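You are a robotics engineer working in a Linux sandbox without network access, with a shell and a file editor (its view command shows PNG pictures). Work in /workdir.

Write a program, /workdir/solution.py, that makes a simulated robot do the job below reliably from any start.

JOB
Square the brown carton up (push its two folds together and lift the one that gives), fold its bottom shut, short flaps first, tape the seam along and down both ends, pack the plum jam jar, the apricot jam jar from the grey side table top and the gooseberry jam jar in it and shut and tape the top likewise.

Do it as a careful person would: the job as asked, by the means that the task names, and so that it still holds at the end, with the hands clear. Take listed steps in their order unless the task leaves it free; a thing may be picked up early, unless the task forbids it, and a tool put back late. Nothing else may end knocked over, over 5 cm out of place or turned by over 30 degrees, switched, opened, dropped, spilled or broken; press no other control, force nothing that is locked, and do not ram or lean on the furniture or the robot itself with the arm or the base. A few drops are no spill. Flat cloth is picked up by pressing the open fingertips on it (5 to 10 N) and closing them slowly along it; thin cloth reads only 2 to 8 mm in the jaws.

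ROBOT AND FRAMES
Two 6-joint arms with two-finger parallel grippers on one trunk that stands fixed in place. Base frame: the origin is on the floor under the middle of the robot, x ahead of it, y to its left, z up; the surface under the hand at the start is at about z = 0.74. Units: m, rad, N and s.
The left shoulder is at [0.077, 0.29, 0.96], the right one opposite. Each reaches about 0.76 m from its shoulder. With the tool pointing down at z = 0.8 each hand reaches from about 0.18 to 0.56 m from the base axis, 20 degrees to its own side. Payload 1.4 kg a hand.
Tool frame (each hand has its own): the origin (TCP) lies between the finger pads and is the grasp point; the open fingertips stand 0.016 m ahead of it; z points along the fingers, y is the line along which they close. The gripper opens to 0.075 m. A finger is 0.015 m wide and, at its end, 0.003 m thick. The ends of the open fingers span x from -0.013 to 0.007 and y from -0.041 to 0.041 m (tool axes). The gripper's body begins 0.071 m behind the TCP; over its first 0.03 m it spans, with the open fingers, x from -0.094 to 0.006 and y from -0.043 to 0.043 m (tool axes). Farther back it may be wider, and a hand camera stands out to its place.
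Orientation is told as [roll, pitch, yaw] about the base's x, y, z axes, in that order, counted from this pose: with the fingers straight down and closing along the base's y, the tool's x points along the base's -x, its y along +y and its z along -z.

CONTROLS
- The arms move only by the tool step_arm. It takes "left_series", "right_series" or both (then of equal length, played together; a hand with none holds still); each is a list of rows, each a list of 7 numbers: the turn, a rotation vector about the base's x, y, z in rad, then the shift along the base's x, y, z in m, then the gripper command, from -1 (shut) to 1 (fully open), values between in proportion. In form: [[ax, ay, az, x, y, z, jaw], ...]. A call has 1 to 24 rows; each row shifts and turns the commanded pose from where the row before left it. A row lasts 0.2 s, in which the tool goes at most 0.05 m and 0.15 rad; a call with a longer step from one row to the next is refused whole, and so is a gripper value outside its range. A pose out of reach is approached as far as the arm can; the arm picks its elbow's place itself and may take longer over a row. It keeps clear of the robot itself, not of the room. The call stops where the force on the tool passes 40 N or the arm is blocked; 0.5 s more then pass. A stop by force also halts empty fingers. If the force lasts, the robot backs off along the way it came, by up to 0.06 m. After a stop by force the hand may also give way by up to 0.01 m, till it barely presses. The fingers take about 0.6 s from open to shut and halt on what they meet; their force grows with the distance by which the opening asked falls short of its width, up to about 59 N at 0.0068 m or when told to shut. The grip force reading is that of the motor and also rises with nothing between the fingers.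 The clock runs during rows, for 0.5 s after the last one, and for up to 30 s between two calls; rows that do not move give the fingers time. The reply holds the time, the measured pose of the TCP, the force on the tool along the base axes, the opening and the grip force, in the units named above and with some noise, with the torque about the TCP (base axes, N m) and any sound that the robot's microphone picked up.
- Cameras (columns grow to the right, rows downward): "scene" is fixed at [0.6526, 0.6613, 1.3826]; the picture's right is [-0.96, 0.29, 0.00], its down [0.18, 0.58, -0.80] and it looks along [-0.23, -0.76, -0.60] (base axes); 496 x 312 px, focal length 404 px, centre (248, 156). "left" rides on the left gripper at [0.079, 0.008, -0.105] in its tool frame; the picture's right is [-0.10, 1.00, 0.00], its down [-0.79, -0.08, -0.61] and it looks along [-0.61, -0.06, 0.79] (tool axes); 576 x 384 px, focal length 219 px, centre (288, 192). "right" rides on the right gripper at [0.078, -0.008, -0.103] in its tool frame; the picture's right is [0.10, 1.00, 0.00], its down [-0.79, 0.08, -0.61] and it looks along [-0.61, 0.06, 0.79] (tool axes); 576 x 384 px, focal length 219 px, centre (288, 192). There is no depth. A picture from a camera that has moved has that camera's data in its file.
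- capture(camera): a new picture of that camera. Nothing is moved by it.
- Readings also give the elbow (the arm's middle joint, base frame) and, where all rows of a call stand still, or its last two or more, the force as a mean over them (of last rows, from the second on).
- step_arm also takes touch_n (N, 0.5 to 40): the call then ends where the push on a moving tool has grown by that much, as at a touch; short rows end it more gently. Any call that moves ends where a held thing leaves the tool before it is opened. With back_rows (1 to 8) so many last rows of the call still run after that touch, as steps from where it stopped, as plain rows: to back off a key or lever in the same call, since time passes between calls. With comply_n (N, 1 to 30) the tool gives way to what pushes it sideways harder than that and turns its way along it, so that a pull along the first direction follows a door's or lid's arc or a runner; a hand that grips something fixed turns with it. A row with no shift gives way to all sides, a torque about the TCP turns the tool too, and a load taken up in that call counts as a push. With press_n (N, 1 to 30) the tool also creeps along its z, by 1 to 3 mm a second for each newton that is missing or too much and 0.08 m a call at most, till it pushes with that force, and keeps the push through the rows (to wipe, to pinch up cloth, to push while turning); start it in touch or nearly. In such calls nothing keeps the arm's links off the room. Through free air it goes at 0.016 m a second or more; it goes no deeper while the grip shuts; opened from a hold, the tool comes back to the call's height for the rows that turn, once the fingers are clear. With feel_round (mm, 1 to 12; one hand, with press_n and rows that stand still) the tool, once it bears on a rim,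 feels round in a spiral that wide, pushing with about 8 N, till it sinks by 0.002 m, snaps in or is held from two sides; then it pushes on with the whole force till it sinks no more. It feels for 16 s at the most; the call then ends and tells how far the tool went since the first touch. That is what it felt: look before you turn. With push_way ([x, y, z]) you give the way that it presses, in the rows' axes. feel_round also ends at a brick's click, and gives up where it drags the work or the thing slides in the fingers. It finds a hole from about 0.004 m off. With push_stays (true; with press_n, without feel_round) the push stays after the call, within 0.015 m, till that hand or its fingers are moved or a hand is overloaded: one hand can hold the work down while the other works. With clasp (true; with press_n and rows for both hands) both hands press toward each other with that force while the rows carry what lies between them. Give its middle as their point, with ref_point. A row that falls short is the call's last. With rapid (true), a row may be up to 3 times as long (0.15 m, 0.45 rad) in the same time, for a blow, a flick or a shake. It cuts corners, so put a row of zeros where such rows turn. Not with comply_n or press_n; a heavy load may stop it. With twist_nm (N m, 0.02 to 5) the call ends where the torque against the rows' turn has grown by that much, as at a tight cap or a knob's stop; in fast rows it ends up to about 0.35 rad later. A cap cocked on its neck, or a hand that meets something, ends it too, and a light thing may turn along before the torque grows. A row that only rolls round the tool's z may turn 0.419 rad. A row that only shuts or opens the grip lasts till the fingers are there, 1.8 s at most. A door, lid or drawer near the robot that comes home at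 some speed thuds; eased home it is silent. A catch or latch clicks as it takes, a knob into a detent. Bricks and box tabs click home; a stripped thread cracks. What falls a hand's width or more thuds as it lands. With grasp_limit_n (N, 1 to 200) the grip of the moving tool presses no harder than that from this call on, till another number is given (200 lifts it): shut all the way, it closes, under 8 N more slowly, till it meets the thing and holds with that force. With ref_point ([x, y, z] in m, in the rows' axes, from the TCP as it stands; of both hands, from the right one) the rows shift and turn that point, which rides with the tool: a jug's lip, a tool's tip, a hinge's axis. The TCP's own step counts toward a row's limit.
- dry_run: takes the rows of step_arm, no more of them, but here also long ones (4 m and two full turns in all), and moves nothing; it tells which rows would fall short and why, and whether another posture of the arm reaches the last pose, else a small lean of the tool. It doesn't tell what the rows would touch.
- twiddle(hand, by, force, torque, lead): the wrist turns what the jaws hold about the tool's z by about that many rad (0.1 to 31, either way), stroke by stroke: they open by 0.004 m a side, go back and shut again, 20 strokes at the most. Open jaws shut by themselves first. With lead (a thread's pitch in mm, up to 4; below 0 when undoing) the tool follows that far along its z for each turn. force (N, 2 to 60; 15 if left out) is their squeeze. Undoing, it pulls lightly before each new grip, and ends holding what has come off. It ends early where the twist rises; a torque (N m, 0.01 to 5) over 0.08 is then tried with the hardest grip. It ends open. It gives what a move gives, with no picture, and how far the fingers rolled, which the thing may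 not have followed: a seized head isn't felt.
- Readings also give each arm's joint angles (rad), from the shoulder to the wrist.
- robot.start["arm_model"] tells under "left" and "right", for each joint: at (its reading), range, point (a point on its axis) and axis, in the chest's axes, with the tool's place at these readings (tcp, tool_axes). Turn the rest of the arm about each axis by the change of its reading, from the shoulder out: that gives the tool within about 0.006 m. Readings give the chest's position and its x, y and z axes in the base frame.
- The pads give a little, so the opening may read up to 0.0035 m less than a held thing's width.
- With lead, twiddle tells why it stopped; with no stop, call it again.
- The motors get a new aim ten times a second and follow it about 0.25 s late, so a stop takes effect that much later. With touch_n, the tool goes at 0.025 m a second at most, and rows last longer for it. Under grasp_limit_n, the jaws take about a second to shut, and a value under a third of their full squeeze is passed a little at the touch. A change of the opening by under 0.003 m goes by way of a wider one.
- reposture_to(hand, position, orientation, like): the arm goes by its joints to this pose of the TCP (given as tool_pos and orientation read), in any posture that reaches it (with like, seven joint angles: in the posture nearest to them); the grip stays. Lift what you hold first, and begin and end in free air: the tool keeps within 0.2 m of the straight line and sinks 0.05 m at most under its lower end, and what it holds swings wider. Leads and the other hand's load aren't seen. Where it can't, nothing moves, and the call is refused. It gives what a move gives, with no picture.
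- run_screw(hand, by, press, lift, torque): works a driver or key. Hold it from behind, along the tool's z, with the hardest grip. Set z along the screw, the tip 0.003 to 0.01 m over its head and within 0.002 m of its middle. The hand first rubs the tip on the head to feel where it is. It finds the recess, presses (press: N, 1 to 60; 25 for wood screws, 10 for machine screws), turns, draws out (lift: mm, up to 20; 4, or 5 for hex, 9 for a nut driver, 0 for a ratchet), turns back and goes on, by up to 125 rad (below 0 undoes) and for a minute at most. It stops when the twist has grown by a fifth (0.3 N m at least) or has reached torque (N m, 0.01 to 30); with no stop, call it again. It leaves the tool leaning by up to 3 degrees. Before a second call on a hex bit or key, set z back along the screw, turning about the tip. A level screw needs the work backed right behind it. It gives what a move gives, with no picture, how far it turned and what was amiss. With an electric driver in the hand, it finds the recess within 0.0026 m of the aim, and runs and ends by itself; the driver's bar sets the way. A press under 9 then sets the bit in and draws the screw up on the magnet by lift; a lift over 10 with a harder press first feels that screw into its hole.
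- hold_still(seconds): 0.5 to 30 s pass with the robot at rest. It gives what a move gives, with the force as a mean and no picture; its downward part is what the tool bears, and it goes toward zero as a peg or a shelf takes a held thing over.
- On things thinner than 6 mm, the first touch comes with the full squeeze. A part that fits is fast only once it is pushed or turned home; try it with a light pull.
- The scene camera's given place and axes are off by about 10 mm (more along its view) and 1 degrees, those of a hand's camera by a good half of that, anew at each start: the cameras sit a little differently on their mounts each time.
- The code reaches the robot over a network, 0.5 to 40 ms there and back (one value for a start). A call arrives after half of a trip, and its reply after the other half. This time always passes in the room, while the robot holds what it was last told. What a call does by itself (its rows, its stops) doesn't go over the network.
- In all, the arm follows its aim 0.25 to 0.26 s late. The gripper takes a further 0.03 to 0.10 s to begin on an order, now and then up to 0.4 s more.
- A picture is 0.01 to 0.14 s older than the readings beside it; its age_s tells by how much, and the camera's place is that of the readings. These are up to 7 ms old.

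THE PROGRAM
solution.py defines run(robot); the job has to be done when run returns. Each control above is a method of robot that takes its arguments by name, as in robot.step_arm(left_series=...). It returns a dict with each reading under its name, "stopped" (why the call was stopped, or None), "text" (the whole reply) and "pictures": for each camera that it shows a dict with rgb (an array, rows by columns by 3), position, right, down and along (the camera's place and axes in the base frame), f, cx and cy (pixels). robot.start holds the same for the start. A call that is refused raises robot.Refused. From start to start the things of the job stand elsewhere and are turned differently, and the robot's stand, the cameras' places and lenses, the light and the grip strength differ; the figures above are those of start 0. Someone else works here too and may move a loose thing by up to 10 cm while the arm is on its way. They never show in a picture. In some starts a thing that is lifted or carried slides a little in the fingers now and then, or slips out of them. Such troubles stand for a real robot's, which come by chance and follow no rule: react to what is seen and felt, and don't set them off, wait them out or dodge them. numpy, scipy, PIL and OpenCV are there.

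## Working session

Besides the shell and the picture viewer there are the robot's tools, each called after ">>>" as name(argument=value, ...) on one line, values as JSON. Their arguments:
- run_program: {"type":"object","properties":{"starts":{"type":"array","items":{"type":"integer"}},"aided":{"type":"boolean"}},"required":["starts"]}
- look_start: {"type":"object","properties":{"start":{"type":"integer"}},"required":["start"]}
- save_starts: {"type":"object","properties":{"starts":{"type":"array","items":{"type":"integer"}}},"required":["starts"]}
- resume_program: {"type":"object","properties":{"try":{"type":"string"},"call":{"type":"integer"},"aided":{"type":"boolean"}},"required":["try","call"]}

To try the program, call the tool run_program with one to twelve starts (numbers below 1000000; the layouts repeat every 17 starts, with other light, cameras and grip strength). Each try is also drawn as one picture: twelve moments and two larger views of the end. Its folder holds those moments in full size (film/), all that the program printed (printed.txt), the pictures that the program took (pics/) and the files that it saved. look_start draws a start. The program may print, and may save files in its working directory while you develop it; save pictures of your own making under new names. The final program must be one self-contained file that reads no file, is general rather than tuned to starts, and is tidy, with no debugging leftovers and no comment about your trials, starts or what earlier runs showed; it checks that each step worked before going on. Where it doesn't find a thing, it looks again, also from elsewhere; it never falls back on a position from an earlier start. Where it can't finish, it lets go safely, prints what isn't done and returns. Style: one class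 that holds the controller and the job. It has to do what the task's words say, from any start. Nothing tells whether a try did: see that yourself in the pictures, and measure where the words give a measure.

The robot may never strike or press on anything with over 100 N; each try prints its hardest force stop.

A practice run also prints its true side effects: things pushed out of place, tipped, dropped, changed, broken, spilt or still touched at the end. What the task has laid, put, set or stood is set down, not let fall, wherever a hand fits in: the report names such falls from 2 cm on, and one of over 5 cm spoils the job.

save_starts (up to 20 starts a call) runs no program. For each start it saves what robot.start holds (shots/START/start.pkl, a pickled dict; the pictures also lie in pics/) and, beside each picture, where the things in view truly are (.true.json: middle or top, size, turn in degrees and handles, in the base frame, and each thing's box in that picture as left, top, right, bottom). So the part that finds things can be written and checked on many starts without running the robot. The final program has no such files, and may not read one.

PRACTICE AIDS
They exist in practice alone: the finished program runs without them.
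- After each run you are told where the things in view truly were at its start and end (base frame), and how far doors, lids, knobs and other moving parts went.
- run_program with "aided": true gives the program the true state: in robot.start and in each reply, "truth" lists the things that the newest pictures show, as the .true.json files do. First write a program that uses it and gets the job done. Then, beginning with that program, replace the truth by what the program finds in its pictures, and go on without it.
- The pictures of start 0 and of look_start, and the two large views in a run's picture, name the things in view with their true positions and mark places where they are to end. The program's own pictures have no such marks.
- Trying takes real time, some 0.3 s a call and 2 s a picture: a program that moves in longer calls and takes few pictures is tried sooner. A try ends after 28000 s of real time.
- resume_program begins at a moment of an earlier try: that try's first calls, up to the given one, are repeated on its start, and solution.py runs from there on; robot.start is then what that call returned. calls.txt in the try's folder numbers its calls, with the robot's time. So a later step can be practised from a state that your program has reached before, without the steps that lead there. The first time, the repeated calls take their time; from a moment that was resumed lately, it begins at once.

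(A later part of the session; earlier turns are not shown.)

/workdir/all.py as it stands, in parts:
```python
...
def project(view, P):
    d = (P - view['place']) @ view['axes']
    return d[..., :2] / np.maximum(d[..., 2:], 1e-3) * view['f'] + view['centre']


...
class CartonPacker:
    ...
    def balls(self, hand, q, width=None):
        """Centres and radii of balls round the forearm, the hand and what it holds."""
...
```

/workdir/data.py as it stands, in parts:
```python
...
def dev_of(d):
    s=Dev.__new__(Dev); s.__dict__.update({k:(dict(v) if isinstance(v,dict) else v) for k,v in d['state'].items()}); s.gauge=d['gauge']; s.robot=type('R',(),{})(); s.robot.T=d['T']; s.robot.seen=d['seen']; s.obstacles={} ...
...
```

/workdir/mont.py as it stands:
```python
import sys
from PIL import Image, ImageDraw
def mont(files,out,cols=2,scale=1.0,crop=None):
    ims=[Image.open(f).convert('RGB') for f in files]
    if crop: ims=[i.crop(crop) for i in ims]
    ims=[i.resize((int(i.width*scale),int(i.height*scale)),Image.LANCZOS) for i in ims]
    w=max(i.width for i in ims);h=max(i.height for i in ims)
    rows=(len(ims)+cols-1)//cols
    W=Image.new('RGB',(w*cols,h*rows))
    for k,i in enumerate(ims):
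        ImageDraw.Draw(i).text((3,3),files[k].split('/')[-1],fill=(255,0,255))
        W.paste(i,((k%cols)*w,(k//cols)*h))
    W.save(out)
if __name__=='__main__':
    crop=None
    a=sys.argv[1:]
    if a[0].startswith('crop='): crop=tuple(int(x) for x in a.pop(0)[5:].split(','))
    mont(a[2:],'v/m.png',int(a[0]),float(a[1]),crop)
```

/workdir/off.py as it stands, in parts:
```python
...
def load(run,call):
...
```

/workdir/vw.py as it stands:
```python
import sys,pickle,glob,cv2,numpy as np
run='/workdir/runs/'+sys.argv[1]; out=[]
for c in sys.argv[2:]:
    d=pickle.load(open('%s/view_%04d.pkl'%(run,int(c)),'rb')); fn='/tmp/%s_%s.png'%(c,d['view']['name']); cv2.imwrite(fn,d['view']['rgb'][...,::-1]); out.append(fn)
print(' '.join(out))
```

>>> resume_program(try="076_start8", call=228, aided=true)

```text
start 8: the program ran to its end; ended at 438 s after 45 calls; force stops 0; side effects: jam carton left bottom is still touched; jam carton right bottom is still touched; picture: runs/077_start8/film.png
truly, at the start (base frame, m): brown carton middle [0.428, -0.23, 0.742], turned -135.0 degrees; plum jam jar middle [0.544, -0.103, 0.771], turned -46.0 degrees; brown carton inside top [0.398, -0.2, 0.813], turned -135.0 degrees; apricot jam jar middle [0.622, -0.168, 0.771], turned 146.0 degrees; gooseberry jam jar middle [0.511, 0.038, 0.771], turned -129.0 degrees; brown carton back bottom flap middle [0.27, -0.269, 0.751], turned to 0.0 degrees (shut 90.0, open 0.0); brown carton back wall middle [0.329, -0.329, 0.751], turned to 178.0 degrees (shut 90.0, open 0.0); brown carton front bottom flap middle [0.369, -0.171, 0.742], turned to 0.0 degrees (shut 90.0, open 0.0); brown carton left bottom flap middle [0.393, -0.152, 0.748], turned to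 0.0 degrees (shut 90.0, open 0.0); brown carton left wall middle [0.449, -0.209, 0.748], turned to 2.0 degrees (shut 90.0, open 0.0); brown carton back top flap middle [0.388, -0.388, 0.751], turned to 0.0 degrees (shut 90.0, open 0.0); brown carton front top flap middle [0.487, -0.289, 0.742], turned to 0.0 degrees (shut 90.0, open 0.0); brown carton left top flap middle [0.506, -0.265, 0.748], turned to 0.0 degrees (shut 90.0, open 0.0); dish cloth middle [0.628, 0.459, 0.915], its own corners [[0.589, 0.464, 0.901], [0.59, 0.39, 0.903], [0.731, 0.415, 0.901], [0.598, 0.585, 0.901]], 39% lying open; red tape gun middle [0.237, -0.546, 0.769], turned -39.0 degrees; carton leaflet middle [0.597, -0.498, 0.873], turned -135.0 degrees
truly, at the end (base frame, m): brown carton middle [0.503, -0.079, 0.859], turned 134.0 degrees; plum jam jar middle [0.711, -0.077, 0.771], turned -50.0 degrees; brown carton inside top [0.451, -0.129, 0.901], turned 134.0 degrees; apricot jam jar middle [0.66, 0.011, 0.771], turned 144.0 degrees; gooseberry jam jar middle [0.586, 0.079, 0.771], turned -113.0 degrees; brown carton right bottom flap middle [0.383, -0.058, 0.938], turned to 9.6 degrees (shut 90.0, open 0.0); brown carton left bottom flap middle [0.511, -0.192, 0.937], turned to 21.1 degrees (shut 90.0, open 0.0); brown carton back bottom flap middle [0.397, -0.176, 0.943], turned to 0.7 degrees (shut 90.0, open 0.0); brown carton front bottom flap middle [0.502, -0.079, 0.943], turned to 0.1 degrees (shut 90.0, open 0.0); brown carton right wall middle [0.379, -0.054, 0.859], turned to 88.7 degrees (shut 90.0, open 0.0); brown carton left wall middle [0.52, -0.201, 0.859], turned to 88.7 degrees (shut 90.0, open 0.0); brown carton back wall middle [0.397, -0.176, 0.859],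 turned to 91.3 degrees (shut 90.0, open 0.0); brown carton right top flap middle [0.379, -0.054, 0.779], turned to -0.0 degrees (shut 90.0, open 0.0); brown carton front top flap middle [0.502, -0.079, 0.775], turned to 0.8 degrees (shut 90.0, open 0.0); carton leaflet middle [0.597, -0.498, 0.873], turned -135.0 degrees
truly, parts that move: brown carton back bottom flap turns from 90 (shut) to 0 (open) degrees: 0 at the start, -6.3 to 0.8 on the way, 0.7 at the end; brown carton back wall turns from 90 (shut) to 0 (open) degrees: 178 at the start, 45.6 to 178 on the way, 91.3 at the end; brown carton front bottom flap turns from 90 (shut) to 0 (open) degrees: 0 at the start, -0.1 to 0.1 on the way, 0.1 at the end; brown carton left bottom flap turns from 90 (shut) to 0 (open) degrees: 0 at the start, 0 to 39.2 on the way, 21.1 at the end; brown carton left wall turns from 90 (shut) to 0 (open) degrees: 2 at the start, 2 to 134.4 on the way, 88.7 at the end; brown carton back top flap turns from 90 (shut) to 0 (open) degrees: 0 at the start, 0 to 0.4 on the way, 0.4 at the end; brown carton front top flap turns from 90 (shut) to 0 (open) degrees: 0 at the start, 0 to 1.4 on the way, 0.8 at the end; brown carton left top flap turns from 90 (shut) to 0 (open) degrees: 0 at the start, 0 to 0 on the way, 0 at the end
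CRASH Unfinished('a flap does not give') fold_short:1495 strokes:1474 call 273
```

```bash
cd /workdir; cut -c1-200 runs/077_start8/log.txt | head -40; ls runs/077_start8/pics | tail -12
```

```text
stroke right ('left', 'bottom') (0.0,-0.3,1.0)
stroke left ('right', 'bottom') (0.6,0.3,-1.0)
     confirm the carton left 41595 0.01
    1 l 0>3(0.2,-0.9,2.1) r 0>0(0.1,0.4,0.8)
     truth 12 res 1.0 moved (-4,0,1) (0.0,0.0,-0.4) open 89.3 rb:1
         l flap 2 outer(2,58,0) inner(2,74,21) w26 give(3,1,4,-25,3,3)  r flap 1 outer(-5,55,-3) inner(-6,56,23) w26 give(5,-12,7,3,-10,4)
    2 l 6>8(0.3,-1.0,3.4) r 6>7(0.1,0.4,2.1)
     truth 12 res 1.3 moved (-4,-1,1) (0.0,0.0,-0.9) open 89.4 lb:6 rb:7
         l flap 7 outer(0,58,-1) inner(0,76,19) w26 give(-2,6,2,-43,1,5)  r flap 7 outer(-6,55,-2) inner(-6,59,23) w26 give(16,-9,8,19,-29,15)
    3 l 13>10(0.3,-0.4,3.4) r 13>11(-0.1,-0.5,2.9)
     truth 12 res 1.3 moved (-4,-1,1) (0.0,0.0,-0.6) open 89.1 lb:10 rb:7
         l flap 8 outer(1,45,-1) inner(1,62,20) w26 give(0,6,-4,-53,3,8)  r flap 11 outer(-6,56,-2) inner(-6,61,23) w26 give(20,-11,19,24,-40,21)
    4 l 20>16(0.4,-0.7,5.5) r 20>16(0.1,-0.5,4.4)
     truth 12 res 1.1 moved (-4,0,1) (0.0,0.0,-0.4) open 89.0 lb:14 rb:12
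         l flap 12 outer(1,45,0) inner(1,64,19) w26 give(1,10,-3,-82,3,10)  r flap 14 outer(-6,55,-2) inner(-6,62,24) w26 give(27,-6,23,44,-59,29)
    5 l 28>22(0.5,-2.0,8.4) r 28>25(0.0,-0.6,5.3)
     truth 12 res 1.1 moved (-4,0,1) (0.0,0.0,-0.4) open 89.0 lb:22 rb:18
         l flap 18 outer(2,44,0) inner(2,64,17) w26 give(4,25,6,-87,7,15)  r flap 22 outer(-6,56,-2) inner(-6,65,23) w26 give(27,1,26,51,-71,27)
    5 l 28>25(0.4,-2.7,8.7) r 28>29(0.3,0.6,5.2)
     truth 12 res 1.1 moved (-4,-1,1) (0.1,0.0,-0.3) open 89.0 lb:27 rb:20
         l flap 20 outer(1,40,-1) inner(0,62,17) w28 give(-2,28,16,-68,4,10)  r flap 28 outer(-5,56,-2) inner(-5,68,21) w26 give(24,3,20,58,-77,24)
    6 l 37>29(0.4,-2.6,11.7) r 37>37(0.2,0.2,5.3)
     truth 12 res 1.1 moved (-4,-1,1) (0.0,0.0,-0.2) open 89.0 lb:37 rb:19
         l flap 20 outer(1,41,0) inner(0,61,17) w26 give(1,38,17,-107,5,16)  r flap 38 outer(-5,56,-3) inner(-6,72,18) w26 give(23,5,25,52,-66,24)
    6 l 37>29(0.5,-3.8,12.7) r 37>37(0.1,0.0,5.3)
     truth 12 res 1.1 moved (-4,-1,1) (0.1,0.0,-0.2) open 89.0 lb:37 rb:19
         l flap 20 outer(1,41,0) inner(0,61,17) w26 give(-1,45,26,-94,5,14)  r flap 38 outer(-5,56,-3) inner(-6,72,18) w26 give(24,3,27,51,-65,24)
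    6 l 37>29(0.5,-5.0,13.3) r 37>39(0.7,1.2,4.5)
     truth 12 res 1.1 moved (-4,-1,1) (0.0,0.0,-0.3) open 89.0 lb:39 rb:20
         l flap 20 outer(2,40,0) inner(1,61,17) w26 give(2,54,31,-76,9,13)  r flap 39 outer(-5,55,-3) inner(-6,72,17) w26 give(24,9,14,62,-61,24)
    6 l 37>29(0.5,-6.0,14.2) r 37>38(0.6,1.1,3.9)
     truth 12 res 1.1 moved (-4,-1,1) (0.0,0.0,-0.3) open 89.0 lb:39 rb:20
         l flap 20 outer(2,40,0) inner(2,61,17) w26 give(2,61,36,-65,8,12)  r flap 39 outer(-5,55,-3) inner(-6,72,17) w26 give(19,5,14,52,-56,20)
    6 l 37>29(0.5,-6.6,14.9) r 37>38(0.7,1.4,3.2)
     truth 12 res 1.1 moved (-4,-1,1) (0.0,0.0,-0.3) open 89.0 lb:39 rb:20
         l flap 20 outer(1,40,0) inner(0,61,17) w26 give(-1,68,38,-62,7,10)  r flap 39 outer(-5,55,-4) inner(-6,72,17) w26 give(16,6,9,49,-49,21)
    6 l 37>29(0.4,-7.0,15.5) r 37>37(0.1,0.3,3.4)
     truth 12 res 1.2 moved (-4,-1,1) (0.0,0.0,-0.3) open 89.0 lb:37 rb:20
         l flap 20 outer(2,40,0) inner(1,60,17) w26 give(1,73,40,-57,7,9)  r flap 38 outer(-5,55,-4) inner(-6,71,17) w26 give(14,-4,20,31,-45,17)
   [272] STOP stopped in row 5 (left hand): the held thing left the tool; the commanded pose is now the measured one
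302_scene.json
302_scene.png
303_left.json
303_left.png
305_scene.json
305_scene.png
306_left.json
306_left.png
308_scene.json
308_scene.png
309_left.json
309_left.png
```

```bash
cd /workdir; show(){ awk -v n="$2" '$0~"CK overfolded call "n{p=1} p{print} p&&/^!/{c=2} c&&!--c{exit}' runs/076_start$1/log.txt | cut -c1-150 | tail -n +2 | tail -$3; echo; }; show 8 412 14; show 10 362 12; show 14 560 20; show 5 692 16; show 9 319 30
```

```text
    3 l 12>10(3.1,-2.1,3.2) r 12>10(0.3,1.5,2.1)
    4 l 18>13(3.2,-3.1,4.9) r 18>14(0.7,0.9,3.1)
    5 l 25>18(2.8,-4.1,6.7) r 25>18(1.3,-0.8,5.4)
    5 l 25>19(3.2,-3.1,7.6) r 25>19(1.5,-0.5,6.1)
    5 l 25>20(3.1,-3.2,8.1) r 25>20(1.6,-0.4,6.0)
    6 l 33>24(2.4,-3.4,8.7) r 33>28(0.5,0.6,4.9)
    6 l 33>25(1.4,-3.4,8.6) r 33>28(0.3,0.7,4.0)
    6 l 33>26(1.6,-2.9,8.6) r 33>27(0.1,0.7,3.5)
    6 l 33>26(1.5,-2.8,8.5) r 33>27(0.1,0.7,3.4)
    6 l 33>26(1.5,-2.8,8.4) r 33>27(0.1,0.7,3.4)
    6 l 33>26(1.4,-2.7,8.3) r 33>27(0.1,0.7,3.4)
Stopped: a flap does not give. Not done: shutting and taping the bottom, turning the carton over, packing the plum jam jar, packing the apricot jam ja
!435 a flap does not give @strokes<fold_long<shut_and_tape
     bb:13 fb:2 lb:92 lw:87 rb:94 | F (-13,-12,0) 143.0 92 

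    2 l 6>8(3.6,-2.8,1.7) r 6>5(-0.9,3.1,0.6)
    3 l 12>11(3.5,-2.7,2.7) r 12>9(-0.6,2.5,1.6)
    4 l 18>14(3.5,-2.7,4.1) r 18>13(-0.2,1.6,2.6)
    5 l 25>18(3.3,-3.7,5.3) r 25>17(0.4,0.1,3.9)
    5 l 25>18(3.6,-4.2,6.0) r 25>17(0.5,0.1,4.1)
    5 l 25>19(4.3,-5.1,6.7) r 25>18(0.5,0.3,4.0)
    5 l 25>19(4.3,-5.5,7.0) r 25>18(0.5,0.3,3.9)
    5 l 25>20(4.4,-5.5,7.3) r 25>18(0.5,0.3,3.9)
    5 l 25>20(4.4,-5.4,7.5) r 25>18(0.4,0.6,3.5)
Trying again: a flap does not give.
!383 a flap does not give @strokes<fold_long<shut_and_tape
     bb:6 fb:2 lb:88 lw:87 rb:91 | F (-11,-7,2) 129.0 90 

    2 r 6>8(0.0,0.0,3.8)
    3 r 12>11(-0.2,-0.1,5.1)
    4 r 18>26(-0.6,0.2,5.3)
    5 r 25>28(-1.0,0.0,5.6)
    6 r 33>31(-1.2,0.0,6.9)
    7 r 42>38(-1.0,0.6,8.3)
    8 r 50>43(-1.5,1.1,10.8)
    8 r 50>44(-1.3,0.8,12.9)
    8 r 50>45(-1.2,0.8,13.9)
    8 r 50>45(-1.1,0.8,14.6)
    9 r 58>47(-2.3,0.5,16.1)
    9 r 58>48(-2.3,0.3,16.8)
    9 r 58>48(-2.2,0.1,17.6)
    9 r 58>48(-2.2,0.0,18.5)
    9 r 58>48(-2.3,-0.2,19.5)
    9 r 58>49(-2.1,-0.3,20.0)
   [591] STOP stopped in row 5 (right hand): the held thing left the tool; the commanded pose is now the measured one
Trying again: a flap does not give.
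!592 a flap does not give @strokes<fold_long<shut_and_tape
     bb:90 bt:8 fb:90 lb:89 lt:109 lw:87 rb:89 rt:90 | F (43,-2,-13) -37.0 90 

    3 r 12>10(0.1,0.8,3.6)
    4 r 18>24(-0.3,0.8,3.4)
    5 r 25>25(-0.7,0.1,4.4)
    6 r 33>29(-1.1,-0.7,6.0)
    7 r 42>43(-0.7,0.7,5.4)
    8 r 50>46(-1.2,0.4,7.0)
    9 r 58>48(-2.0,-0.4,11.7)
    9 r 58>49(-1.7,-0.9,15.5)
    9 r 58>49(-1.7,-1.0,16.2)
    9 r 58>49(-1.7,-1.2,16.9)
    9 r 58>49(-1.7,-1.3,18.1)
    9 r 58>49(-1.6,-1.5,18.7)
   [720] STOP stopped in row 5 (right hand): the held thing left the tool; the commanded pose is now the measured one
Trying again: a flap does not give.
!721 a flap does not give @strokes<fold_long<shut_and_tape
     bb:90 fb:90 ft:6 lb:90 lt:91 lw:87 rb:89 rt:109 | F (3,-1,29) 141.0 90 

stroke left ('front', 'bottom') (0.0,0.8,-1.0)
stroke right ('back', 'bottom') (0.5,0.1,1.0)
     confirm the carton right 27938 0.01
    1 l 0>3(-0.1,0.4,0.9) r 0>2(0.1,-0.8,0.9)
    2 l 6>7(0.2,0.3,2.1) r 6>6(0.3,-0.3,2.5)
    3 l 12>10(0.2,0.9,3.4) r 12>10(0.7,-0.3,3.9)
    4 l 18>15(0.7,1.1,5.3) r 18>15(1.2,-1.0,6.3)
    5 l 25>20(1.4,1.0,7.1) r 25>25(1.4,-0.3,7.1)
    6 l 33>25(2.4,-1.0,8.4) r 33>33(1.8,-0.1,7.2)
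    6 l 33>30(2.4,-1.3,9.0) r 33>33(2.1,0.0,7.0)
    7 l 40>52(0.7,3.0,6.5) r 42>42(2.1,1.9,7.0)
    8 l 42>53(0.2,2.1,4.2) r 50>51(2.1,0.6,5.9)
    9 l 42>50(-0.1,1.5,2.6) r 58>57(1.8,0.3,7.4)
    10 l 43>50(-0.2,1.5,2.6) r 66>70(1.5,0.3,5.8)
    11 l 48>50(0.4,0.8,3.4) r 77>80(1.7,1.3,4.5)
    12 l 55>52(0.2,0.8,3.8) r 88>89(1.8,3.4,5.7)
    13 l 62>56(0.1,0.3,5.1)
    13 l 62>59(-0.2,0.6,5.6)
    14 l 69>69(0.0,0.9,5.8)
    15 l 76>75(-1.1,1.0,5.1)
    16 l 83>81(-0.8,0.5,4.8)
   [349] STOP stopped in row 4 (left hand): the arm was blocked (hand on something outside); the commanded pose is now the measured one
      gaps left {'carton': -5, 'arm': -7} (0.86,0.48,1.63,0.21,1.66,0.09)
      gaps right {'carton': 5, 'arm': -7} (0.20,0.17,1.98,0.56,1.19,1.04)
Trying again: a move was cut short: stopped in row 4 (left hand): the arm was blocked (hand on something outside); the commanded pose is now the measu
!349 a move was cut short: stopped in row 4 (left hand): the arm was blocke @fold_long<shut_and_tape
     bb:84 fb:77 ft:2 lb:89 lw:87 rb:93 | F (-2,-1,0) 135.0 90 
```

```bash
cd /workdir; show(){ awk -v n="$2" '$0~"CK overfolded call "n{p=1} p{print} p&&/^!/{c=2} c&&!--c{exit}' runs/076_start$1/log.txt | cut -c1-150 | tail -n +2 | tail -$3; echo; }; show 9 364 16; for s in 9 1; do grep -B6 -A3 -m1 "STOP stopped in row 14" runs/076_start$s/log.txt | cut -c1-170; done; grep -B3 -A3 "out of reach, app" runs/076_start13/log.txt | cut -c1-200; grep -B9 -A6 "^!304" runs/076_start13/log.txt | cut -c1-170
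```

```text
    8 l 42>61(2.2,0.3,0.8) r 50>55(0.6,0.6,0.7)
    9 l 42>61(2.2,0.3,0.8) r 58>63(0.4,0.9,0.3)
    10 l 43>62(1.8,0.5,0.6) r 66>72(0.4,0.7,-0.2)
    11 l 48>66(1.5,0.7,0.6) r 77>81(0.6,1.1,1.1)
    12 l 55>72(1.3,0.5,0.5) r 88>90(1.1,2.3,3.0)
    13 l 62>68(3.1,-0.5,4.2)
    14 l 69>68(5.1,-1.5,6.7)
    15 l 76>69(5.6,-2.3,10.2)
    15 l 76>70(5.7,-2.4,13.8)
    15 l 76>71(5.6,-2.3,15.5)
    15 l 76>71(5.6,-2.3,15.5)
    15 l 76>71(5.6,-2.3,15.5)
    15 l 76>71(5.6,-2.2,15.5)
Trying again: a flap does not give.
!396 a flap does not give @strokes<fold_long<shut_and_tape
     bb:66 fb:68 ft:5 lb:89 lw:87 rb:93 | F (-22,-1,12) 144.0 89 

[285]      carton True moved (-4,-7,0) y (0.00,0.00,-1.00) open 87.6 lb:89 rb:55
     truth 12 res 1.2 moved (0,2,1) (0.1,0.0,-0.5) open 87.2 lb:99 rb:56
pinch 5.551115123125783e-17 -1 0.1
     fit 0.948
[306]      carton True moved (3,3,0) y (0.00,0.00,-1.00) open 87.5 lb:89 rb:89
     truth 12 res 1.2 moved (-2,-1,1) (0.0,0.0,-1.3) open 87.2 lb:87 rb:95
   [307] STOP stopped in row 14 (right hand): the arm was blocked (forearm on something outside); the commanded pose is now the measured one
      gaps left {} (0.65,-0.14,2.01,0.39,1.43,-1.07)
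      gaps right {'carton': 46} (0.50,0.16,2.11,1.29,2.29,-0.15)
Trying again: a move was cut short: stopped in row 14 (right hand): the arm was blocked (forearm on something outside); the commanded pose is now the measured one.
[326]      carton True moved (-3,-5,0) y (0.00,0.00,-1.00) open 87.5 lb:56 bb:-1 rb:90
     truth 11 res 1.1 moved (-3,3,1) (-0.1,0.0,-0.1) open 87.2 lb:52 rb:99
pinch 5.551115123125783e-17 -1 0.1
     fit 0.965
[347]      carton True moved (2,10,0) y (0.00,0.00,-1.00) open 87.5 lb:89 rb:90
     truth 12 res 1.2 moved (-2,-2,1) (0.0,0.0,-0.2) open 87.3 lb:95 rb:87
   [348] STOP stopped in row 14 (right hand): the arm was blocked; the commanded pose is now the measured one
      gaps left {} (0.31,0.36,1.14,1.38,0.70,-0.25)
      gaps right {} (0.41,0.25,2.01,1.28,2.18,-0.36)
Trying again: a move was cut short: stopped in row 14 (right hand): the arm was blocked; the commanded pose is now the measured one.
[385]      carton True moved (-2,-3,0) y (0.00,0.00,-1.00) open 87.5 lb:90 rb:55
     truth 12 res 1.2 moved (-3,-1,1) (0.0,0.0,0.1) open 87.2 lb:93 rb:92
pinch 5.551115123125783e-17 -1 0.1
   [402] right hand out of reach, approached as far as the arm can: row 4 (row 4: the arm would meet the other arm; short by 0.012 m and 0.105 rad)
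      gaps left {'arm': 43} (0.44,0.46,0.99,1.11,1.01,-1.27)
      gaps right {'carton': 38, 'arm': 43} (0.67,0.38,1.31,1.33,1.84,-0.13)
Trying again: a move was cut short: out of reach.
!402 a move was cut short: out of reach @travel<look_at<seek<refind_carton<shut_and_tape
     lb:92 rb:94 | F (0,-1,4) 130.0 90 
   [404] left hand out of reach, approached as far as the arm can: row 1 (row 1: the arm would meet the other arm; short by 0.003 m and 0.017 rad)
     fit 0.967
[413]      carton True moved (0,2,0) y (0.00,0.00,-1.00) open 87.4 lb:90 rb:90
     truth 10 res 1.1 moved (-4,-3,1) (-0.1,-0.1,-0.8) open 87.2 lb:92 rb:94
[292] |r tip(162.3,65.2,529.5) e(-4.6,1.2,-1.7) r1 F(-0.5,0.2,0.3) w49.9
[293] |r tip(162.2,64.5,528.6) e(-4.7,0.5,-2.7) r0 F(-1.6,1.2,-0.5) w26.9
[294] |r tip(139.9,64.4,508.8) e(-4.1,0.4,-3.2) r0 F(-1.5,1.3,-0.5) w26.9
[299]      gun True (0.98,0.96) err(6,0,0) 1.5 tilt 0
CK overfolded call 300 t 582 cpu 48
stroke left ('front', 'bottom') (0.0,0.8,-1.0)
stroke right ('back', 'bottom') (0.5,0.1,1.0)
     confirm the carton right 33474 0.64
Trying again: the carton is not where it was.
!304 the carton is not where it was @confirm<confirm_carton<straddle<fold_long<shut_and_tape
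     ft:1 lb:90 lw:87 rb:91 | F (101,-1,-27) 127.0 90 
     fit 0.961
[315]      carton True moved (89,-54,0) y (0.00,0.00,-1.00) open 87.6 lb:86 rb:90
     truth 11 res 1.2 moved (-5,-2,1) (0.0,-0.2,0.2) open 87.9 lb:90 rb:91
carry right 1.84
     confirm the carton right 49034 0.01
--
    4 l 20>13(0.4,-0.1,4.6) r 20>19(0.2,1.0,3.7)
    4 l 20>14(0.4,-1.5,5.2) r 20>19(0.2,1.2,3.8)
    4 l 20>14(0.4,-1.5,5.2) r 20>19(0.3,1.0,4.0)
    4 l 20>14(0.4,-1.5,5.3) r 20>20(0.3,1.1,4.0)
    4 l 20>14(0.4,-1.5,5.3) r 20>19(0.3,1.0,4.2)
Stopped: a flap does not give. Not done: shutting and taping the top.
!987 a flap does not give @strokes<fold_short<shut_and_tape
     bb:90 fb:90 lb:89 lw:87 rb:89 rt:1 | F (-1,-1,4) -52.0 90 
found:68 gun:87 placed:137 opened:188 squared:188 standing:209 short:240 overfolded:300 
!304 the carton is not where it was @confirm<confirm_carton<straddle<fold_long<shut_and_tape
 short:363 
!402 a move was cut short: out of reach @travel<look_at<seek<refind_carton<shut_and_tape
 short:444 overfolded:488 long:529 half:549 edge:556 down:562 laid:574 
!581 the tape does not lie as it should @check_tape<shut_and_tape
 overfolded:596 long:633 half:656 edge:663 down:669 laid:681 taped:688 flipped:729 plum:773 apricot:816 gooseberry:860 packed:867 
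!891 a flap does not give @strokes<fold_short<shut_and_tape
```

```bash
cd /workdir; ls runs/076_start9/view_03[0-1]* runs/076_start1/view_03[45]*; python3 mont.py 2 1.4 $(python3 vw.py 076_start9 308) $(python3 vw.py 076_start1 349); python3 - <<'E'
from data import *
for r,cs in (('076_start9',(306,308)),('076_start1',(347,349))):
  for c in cs:
    d=pickle.load(open('runs/%s/view_%04d.pkl'%(r,c),'rb')); P(r,c,{h:f(q,2) for h,q in d['state']['aim'].items()},f(d['state']['errors']['right'][:6],3))
E
sed -n 305,309p runs/076_start9/calls.txt
```

```text
runs/076_start1/view_0344.pkl
runs/076_start1/view_0347.pkl
runs/076_start1/view_0349.pkl
runs/076_start1/view_0356.pkl
runs/076_start1/view_0359.pkl
runs/076_start9/view_0303.pkl
runs/076_start9/view_0306.pkl
runs/076_start9/view_0308.pkl
runs/076_start9/view_0315.pkl
runs/076_start9/view_0318.pkl
076_start9 306 {'left': '(0.65,-0.14,2.01,0.39,1.43,-1.07)', 'right': '(0.78,-0.16,1.62,1.30,1.79,-0.08)'} (-0.018,0.013,0.004,0.003,0.013,0.000)
076_start9 308 {'left': '(0.65,-0.14,2.01,0.39,1.43,-1.07)', 'right': '(0.50,0.16,2.11,1.29,2.29,-0.15)'} (-0.018,0.013,0.004,0.003,0.013,0.000)
076_start1 347 {'left': '(0.31,0.35,1.15,1.36,0.70,-0.25)', 'right': '(0.83,-0.06,1.53,1.38,1.71,-0.21)'} (-0.005,0.003,0.013,0.007,-0.004,-0.001)
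076_start1 349 {'left': '(0.31,0.35,1.15,1.36,0.70,-0.25)', 'right': '(0.41,0.25,2.01,1.28,2.18,-0.36)'} (-0.005,0.003,0.013,0.007,-0.004,-0.001)
305 574.5 s step_arm
306 574.5 s capture
307 578.3 s step_arm
308 578.4 s capture
309 579.5 s step_arm
```

View /workdir/v/m.png

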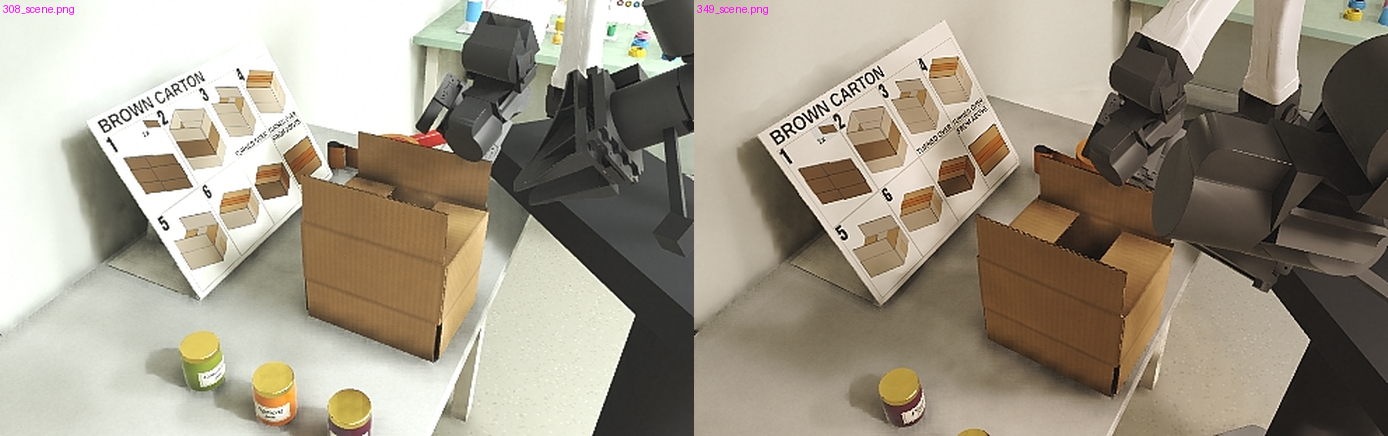

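```bash
cd /workdir; cat > t37.py <<'E'
from data import *
ims=[]
for a in sys.argv[1:]:
    run,c=a.split(':'); d=pickle.load(open('runs/%s/view_%04d.pkl'%(run,int(c)),'rb')); v=d['view']; s=dev_of(d); s.held={h:None for h in HANDS}; im=cv2.resize(np.uint8(255*(v['rgb']/255.)**0.6),None,fx=4,fy=4,interpolation=cv2.INTER_CUBIC)
    C,r=s.balls('right',s.aim['right'],0.075); C=(C-s.gauge[1])@s.gauge[0]
    for c,rr in zip(C,r):
        if rr>0.012: cv2.circle(im,tuple(np.int32(project(v,c)*4)),int(4*rr*v['f']/((c-v['place'])@v['axes'][:,2])),(0,255,255),1)
    x,y=np.int32(project(v,C[-1])*4); im=cv2.copyMakeBorder(im,400,400,400,400,0); ims.append(im[y+100:y+750,x+80:x+720])
cv2.imwrite('v/m.png',np.hstack(ims)[...,::-1])
E
python3 t37.py 076_start9:308 076_start1:349
```

```text
(no output)
```

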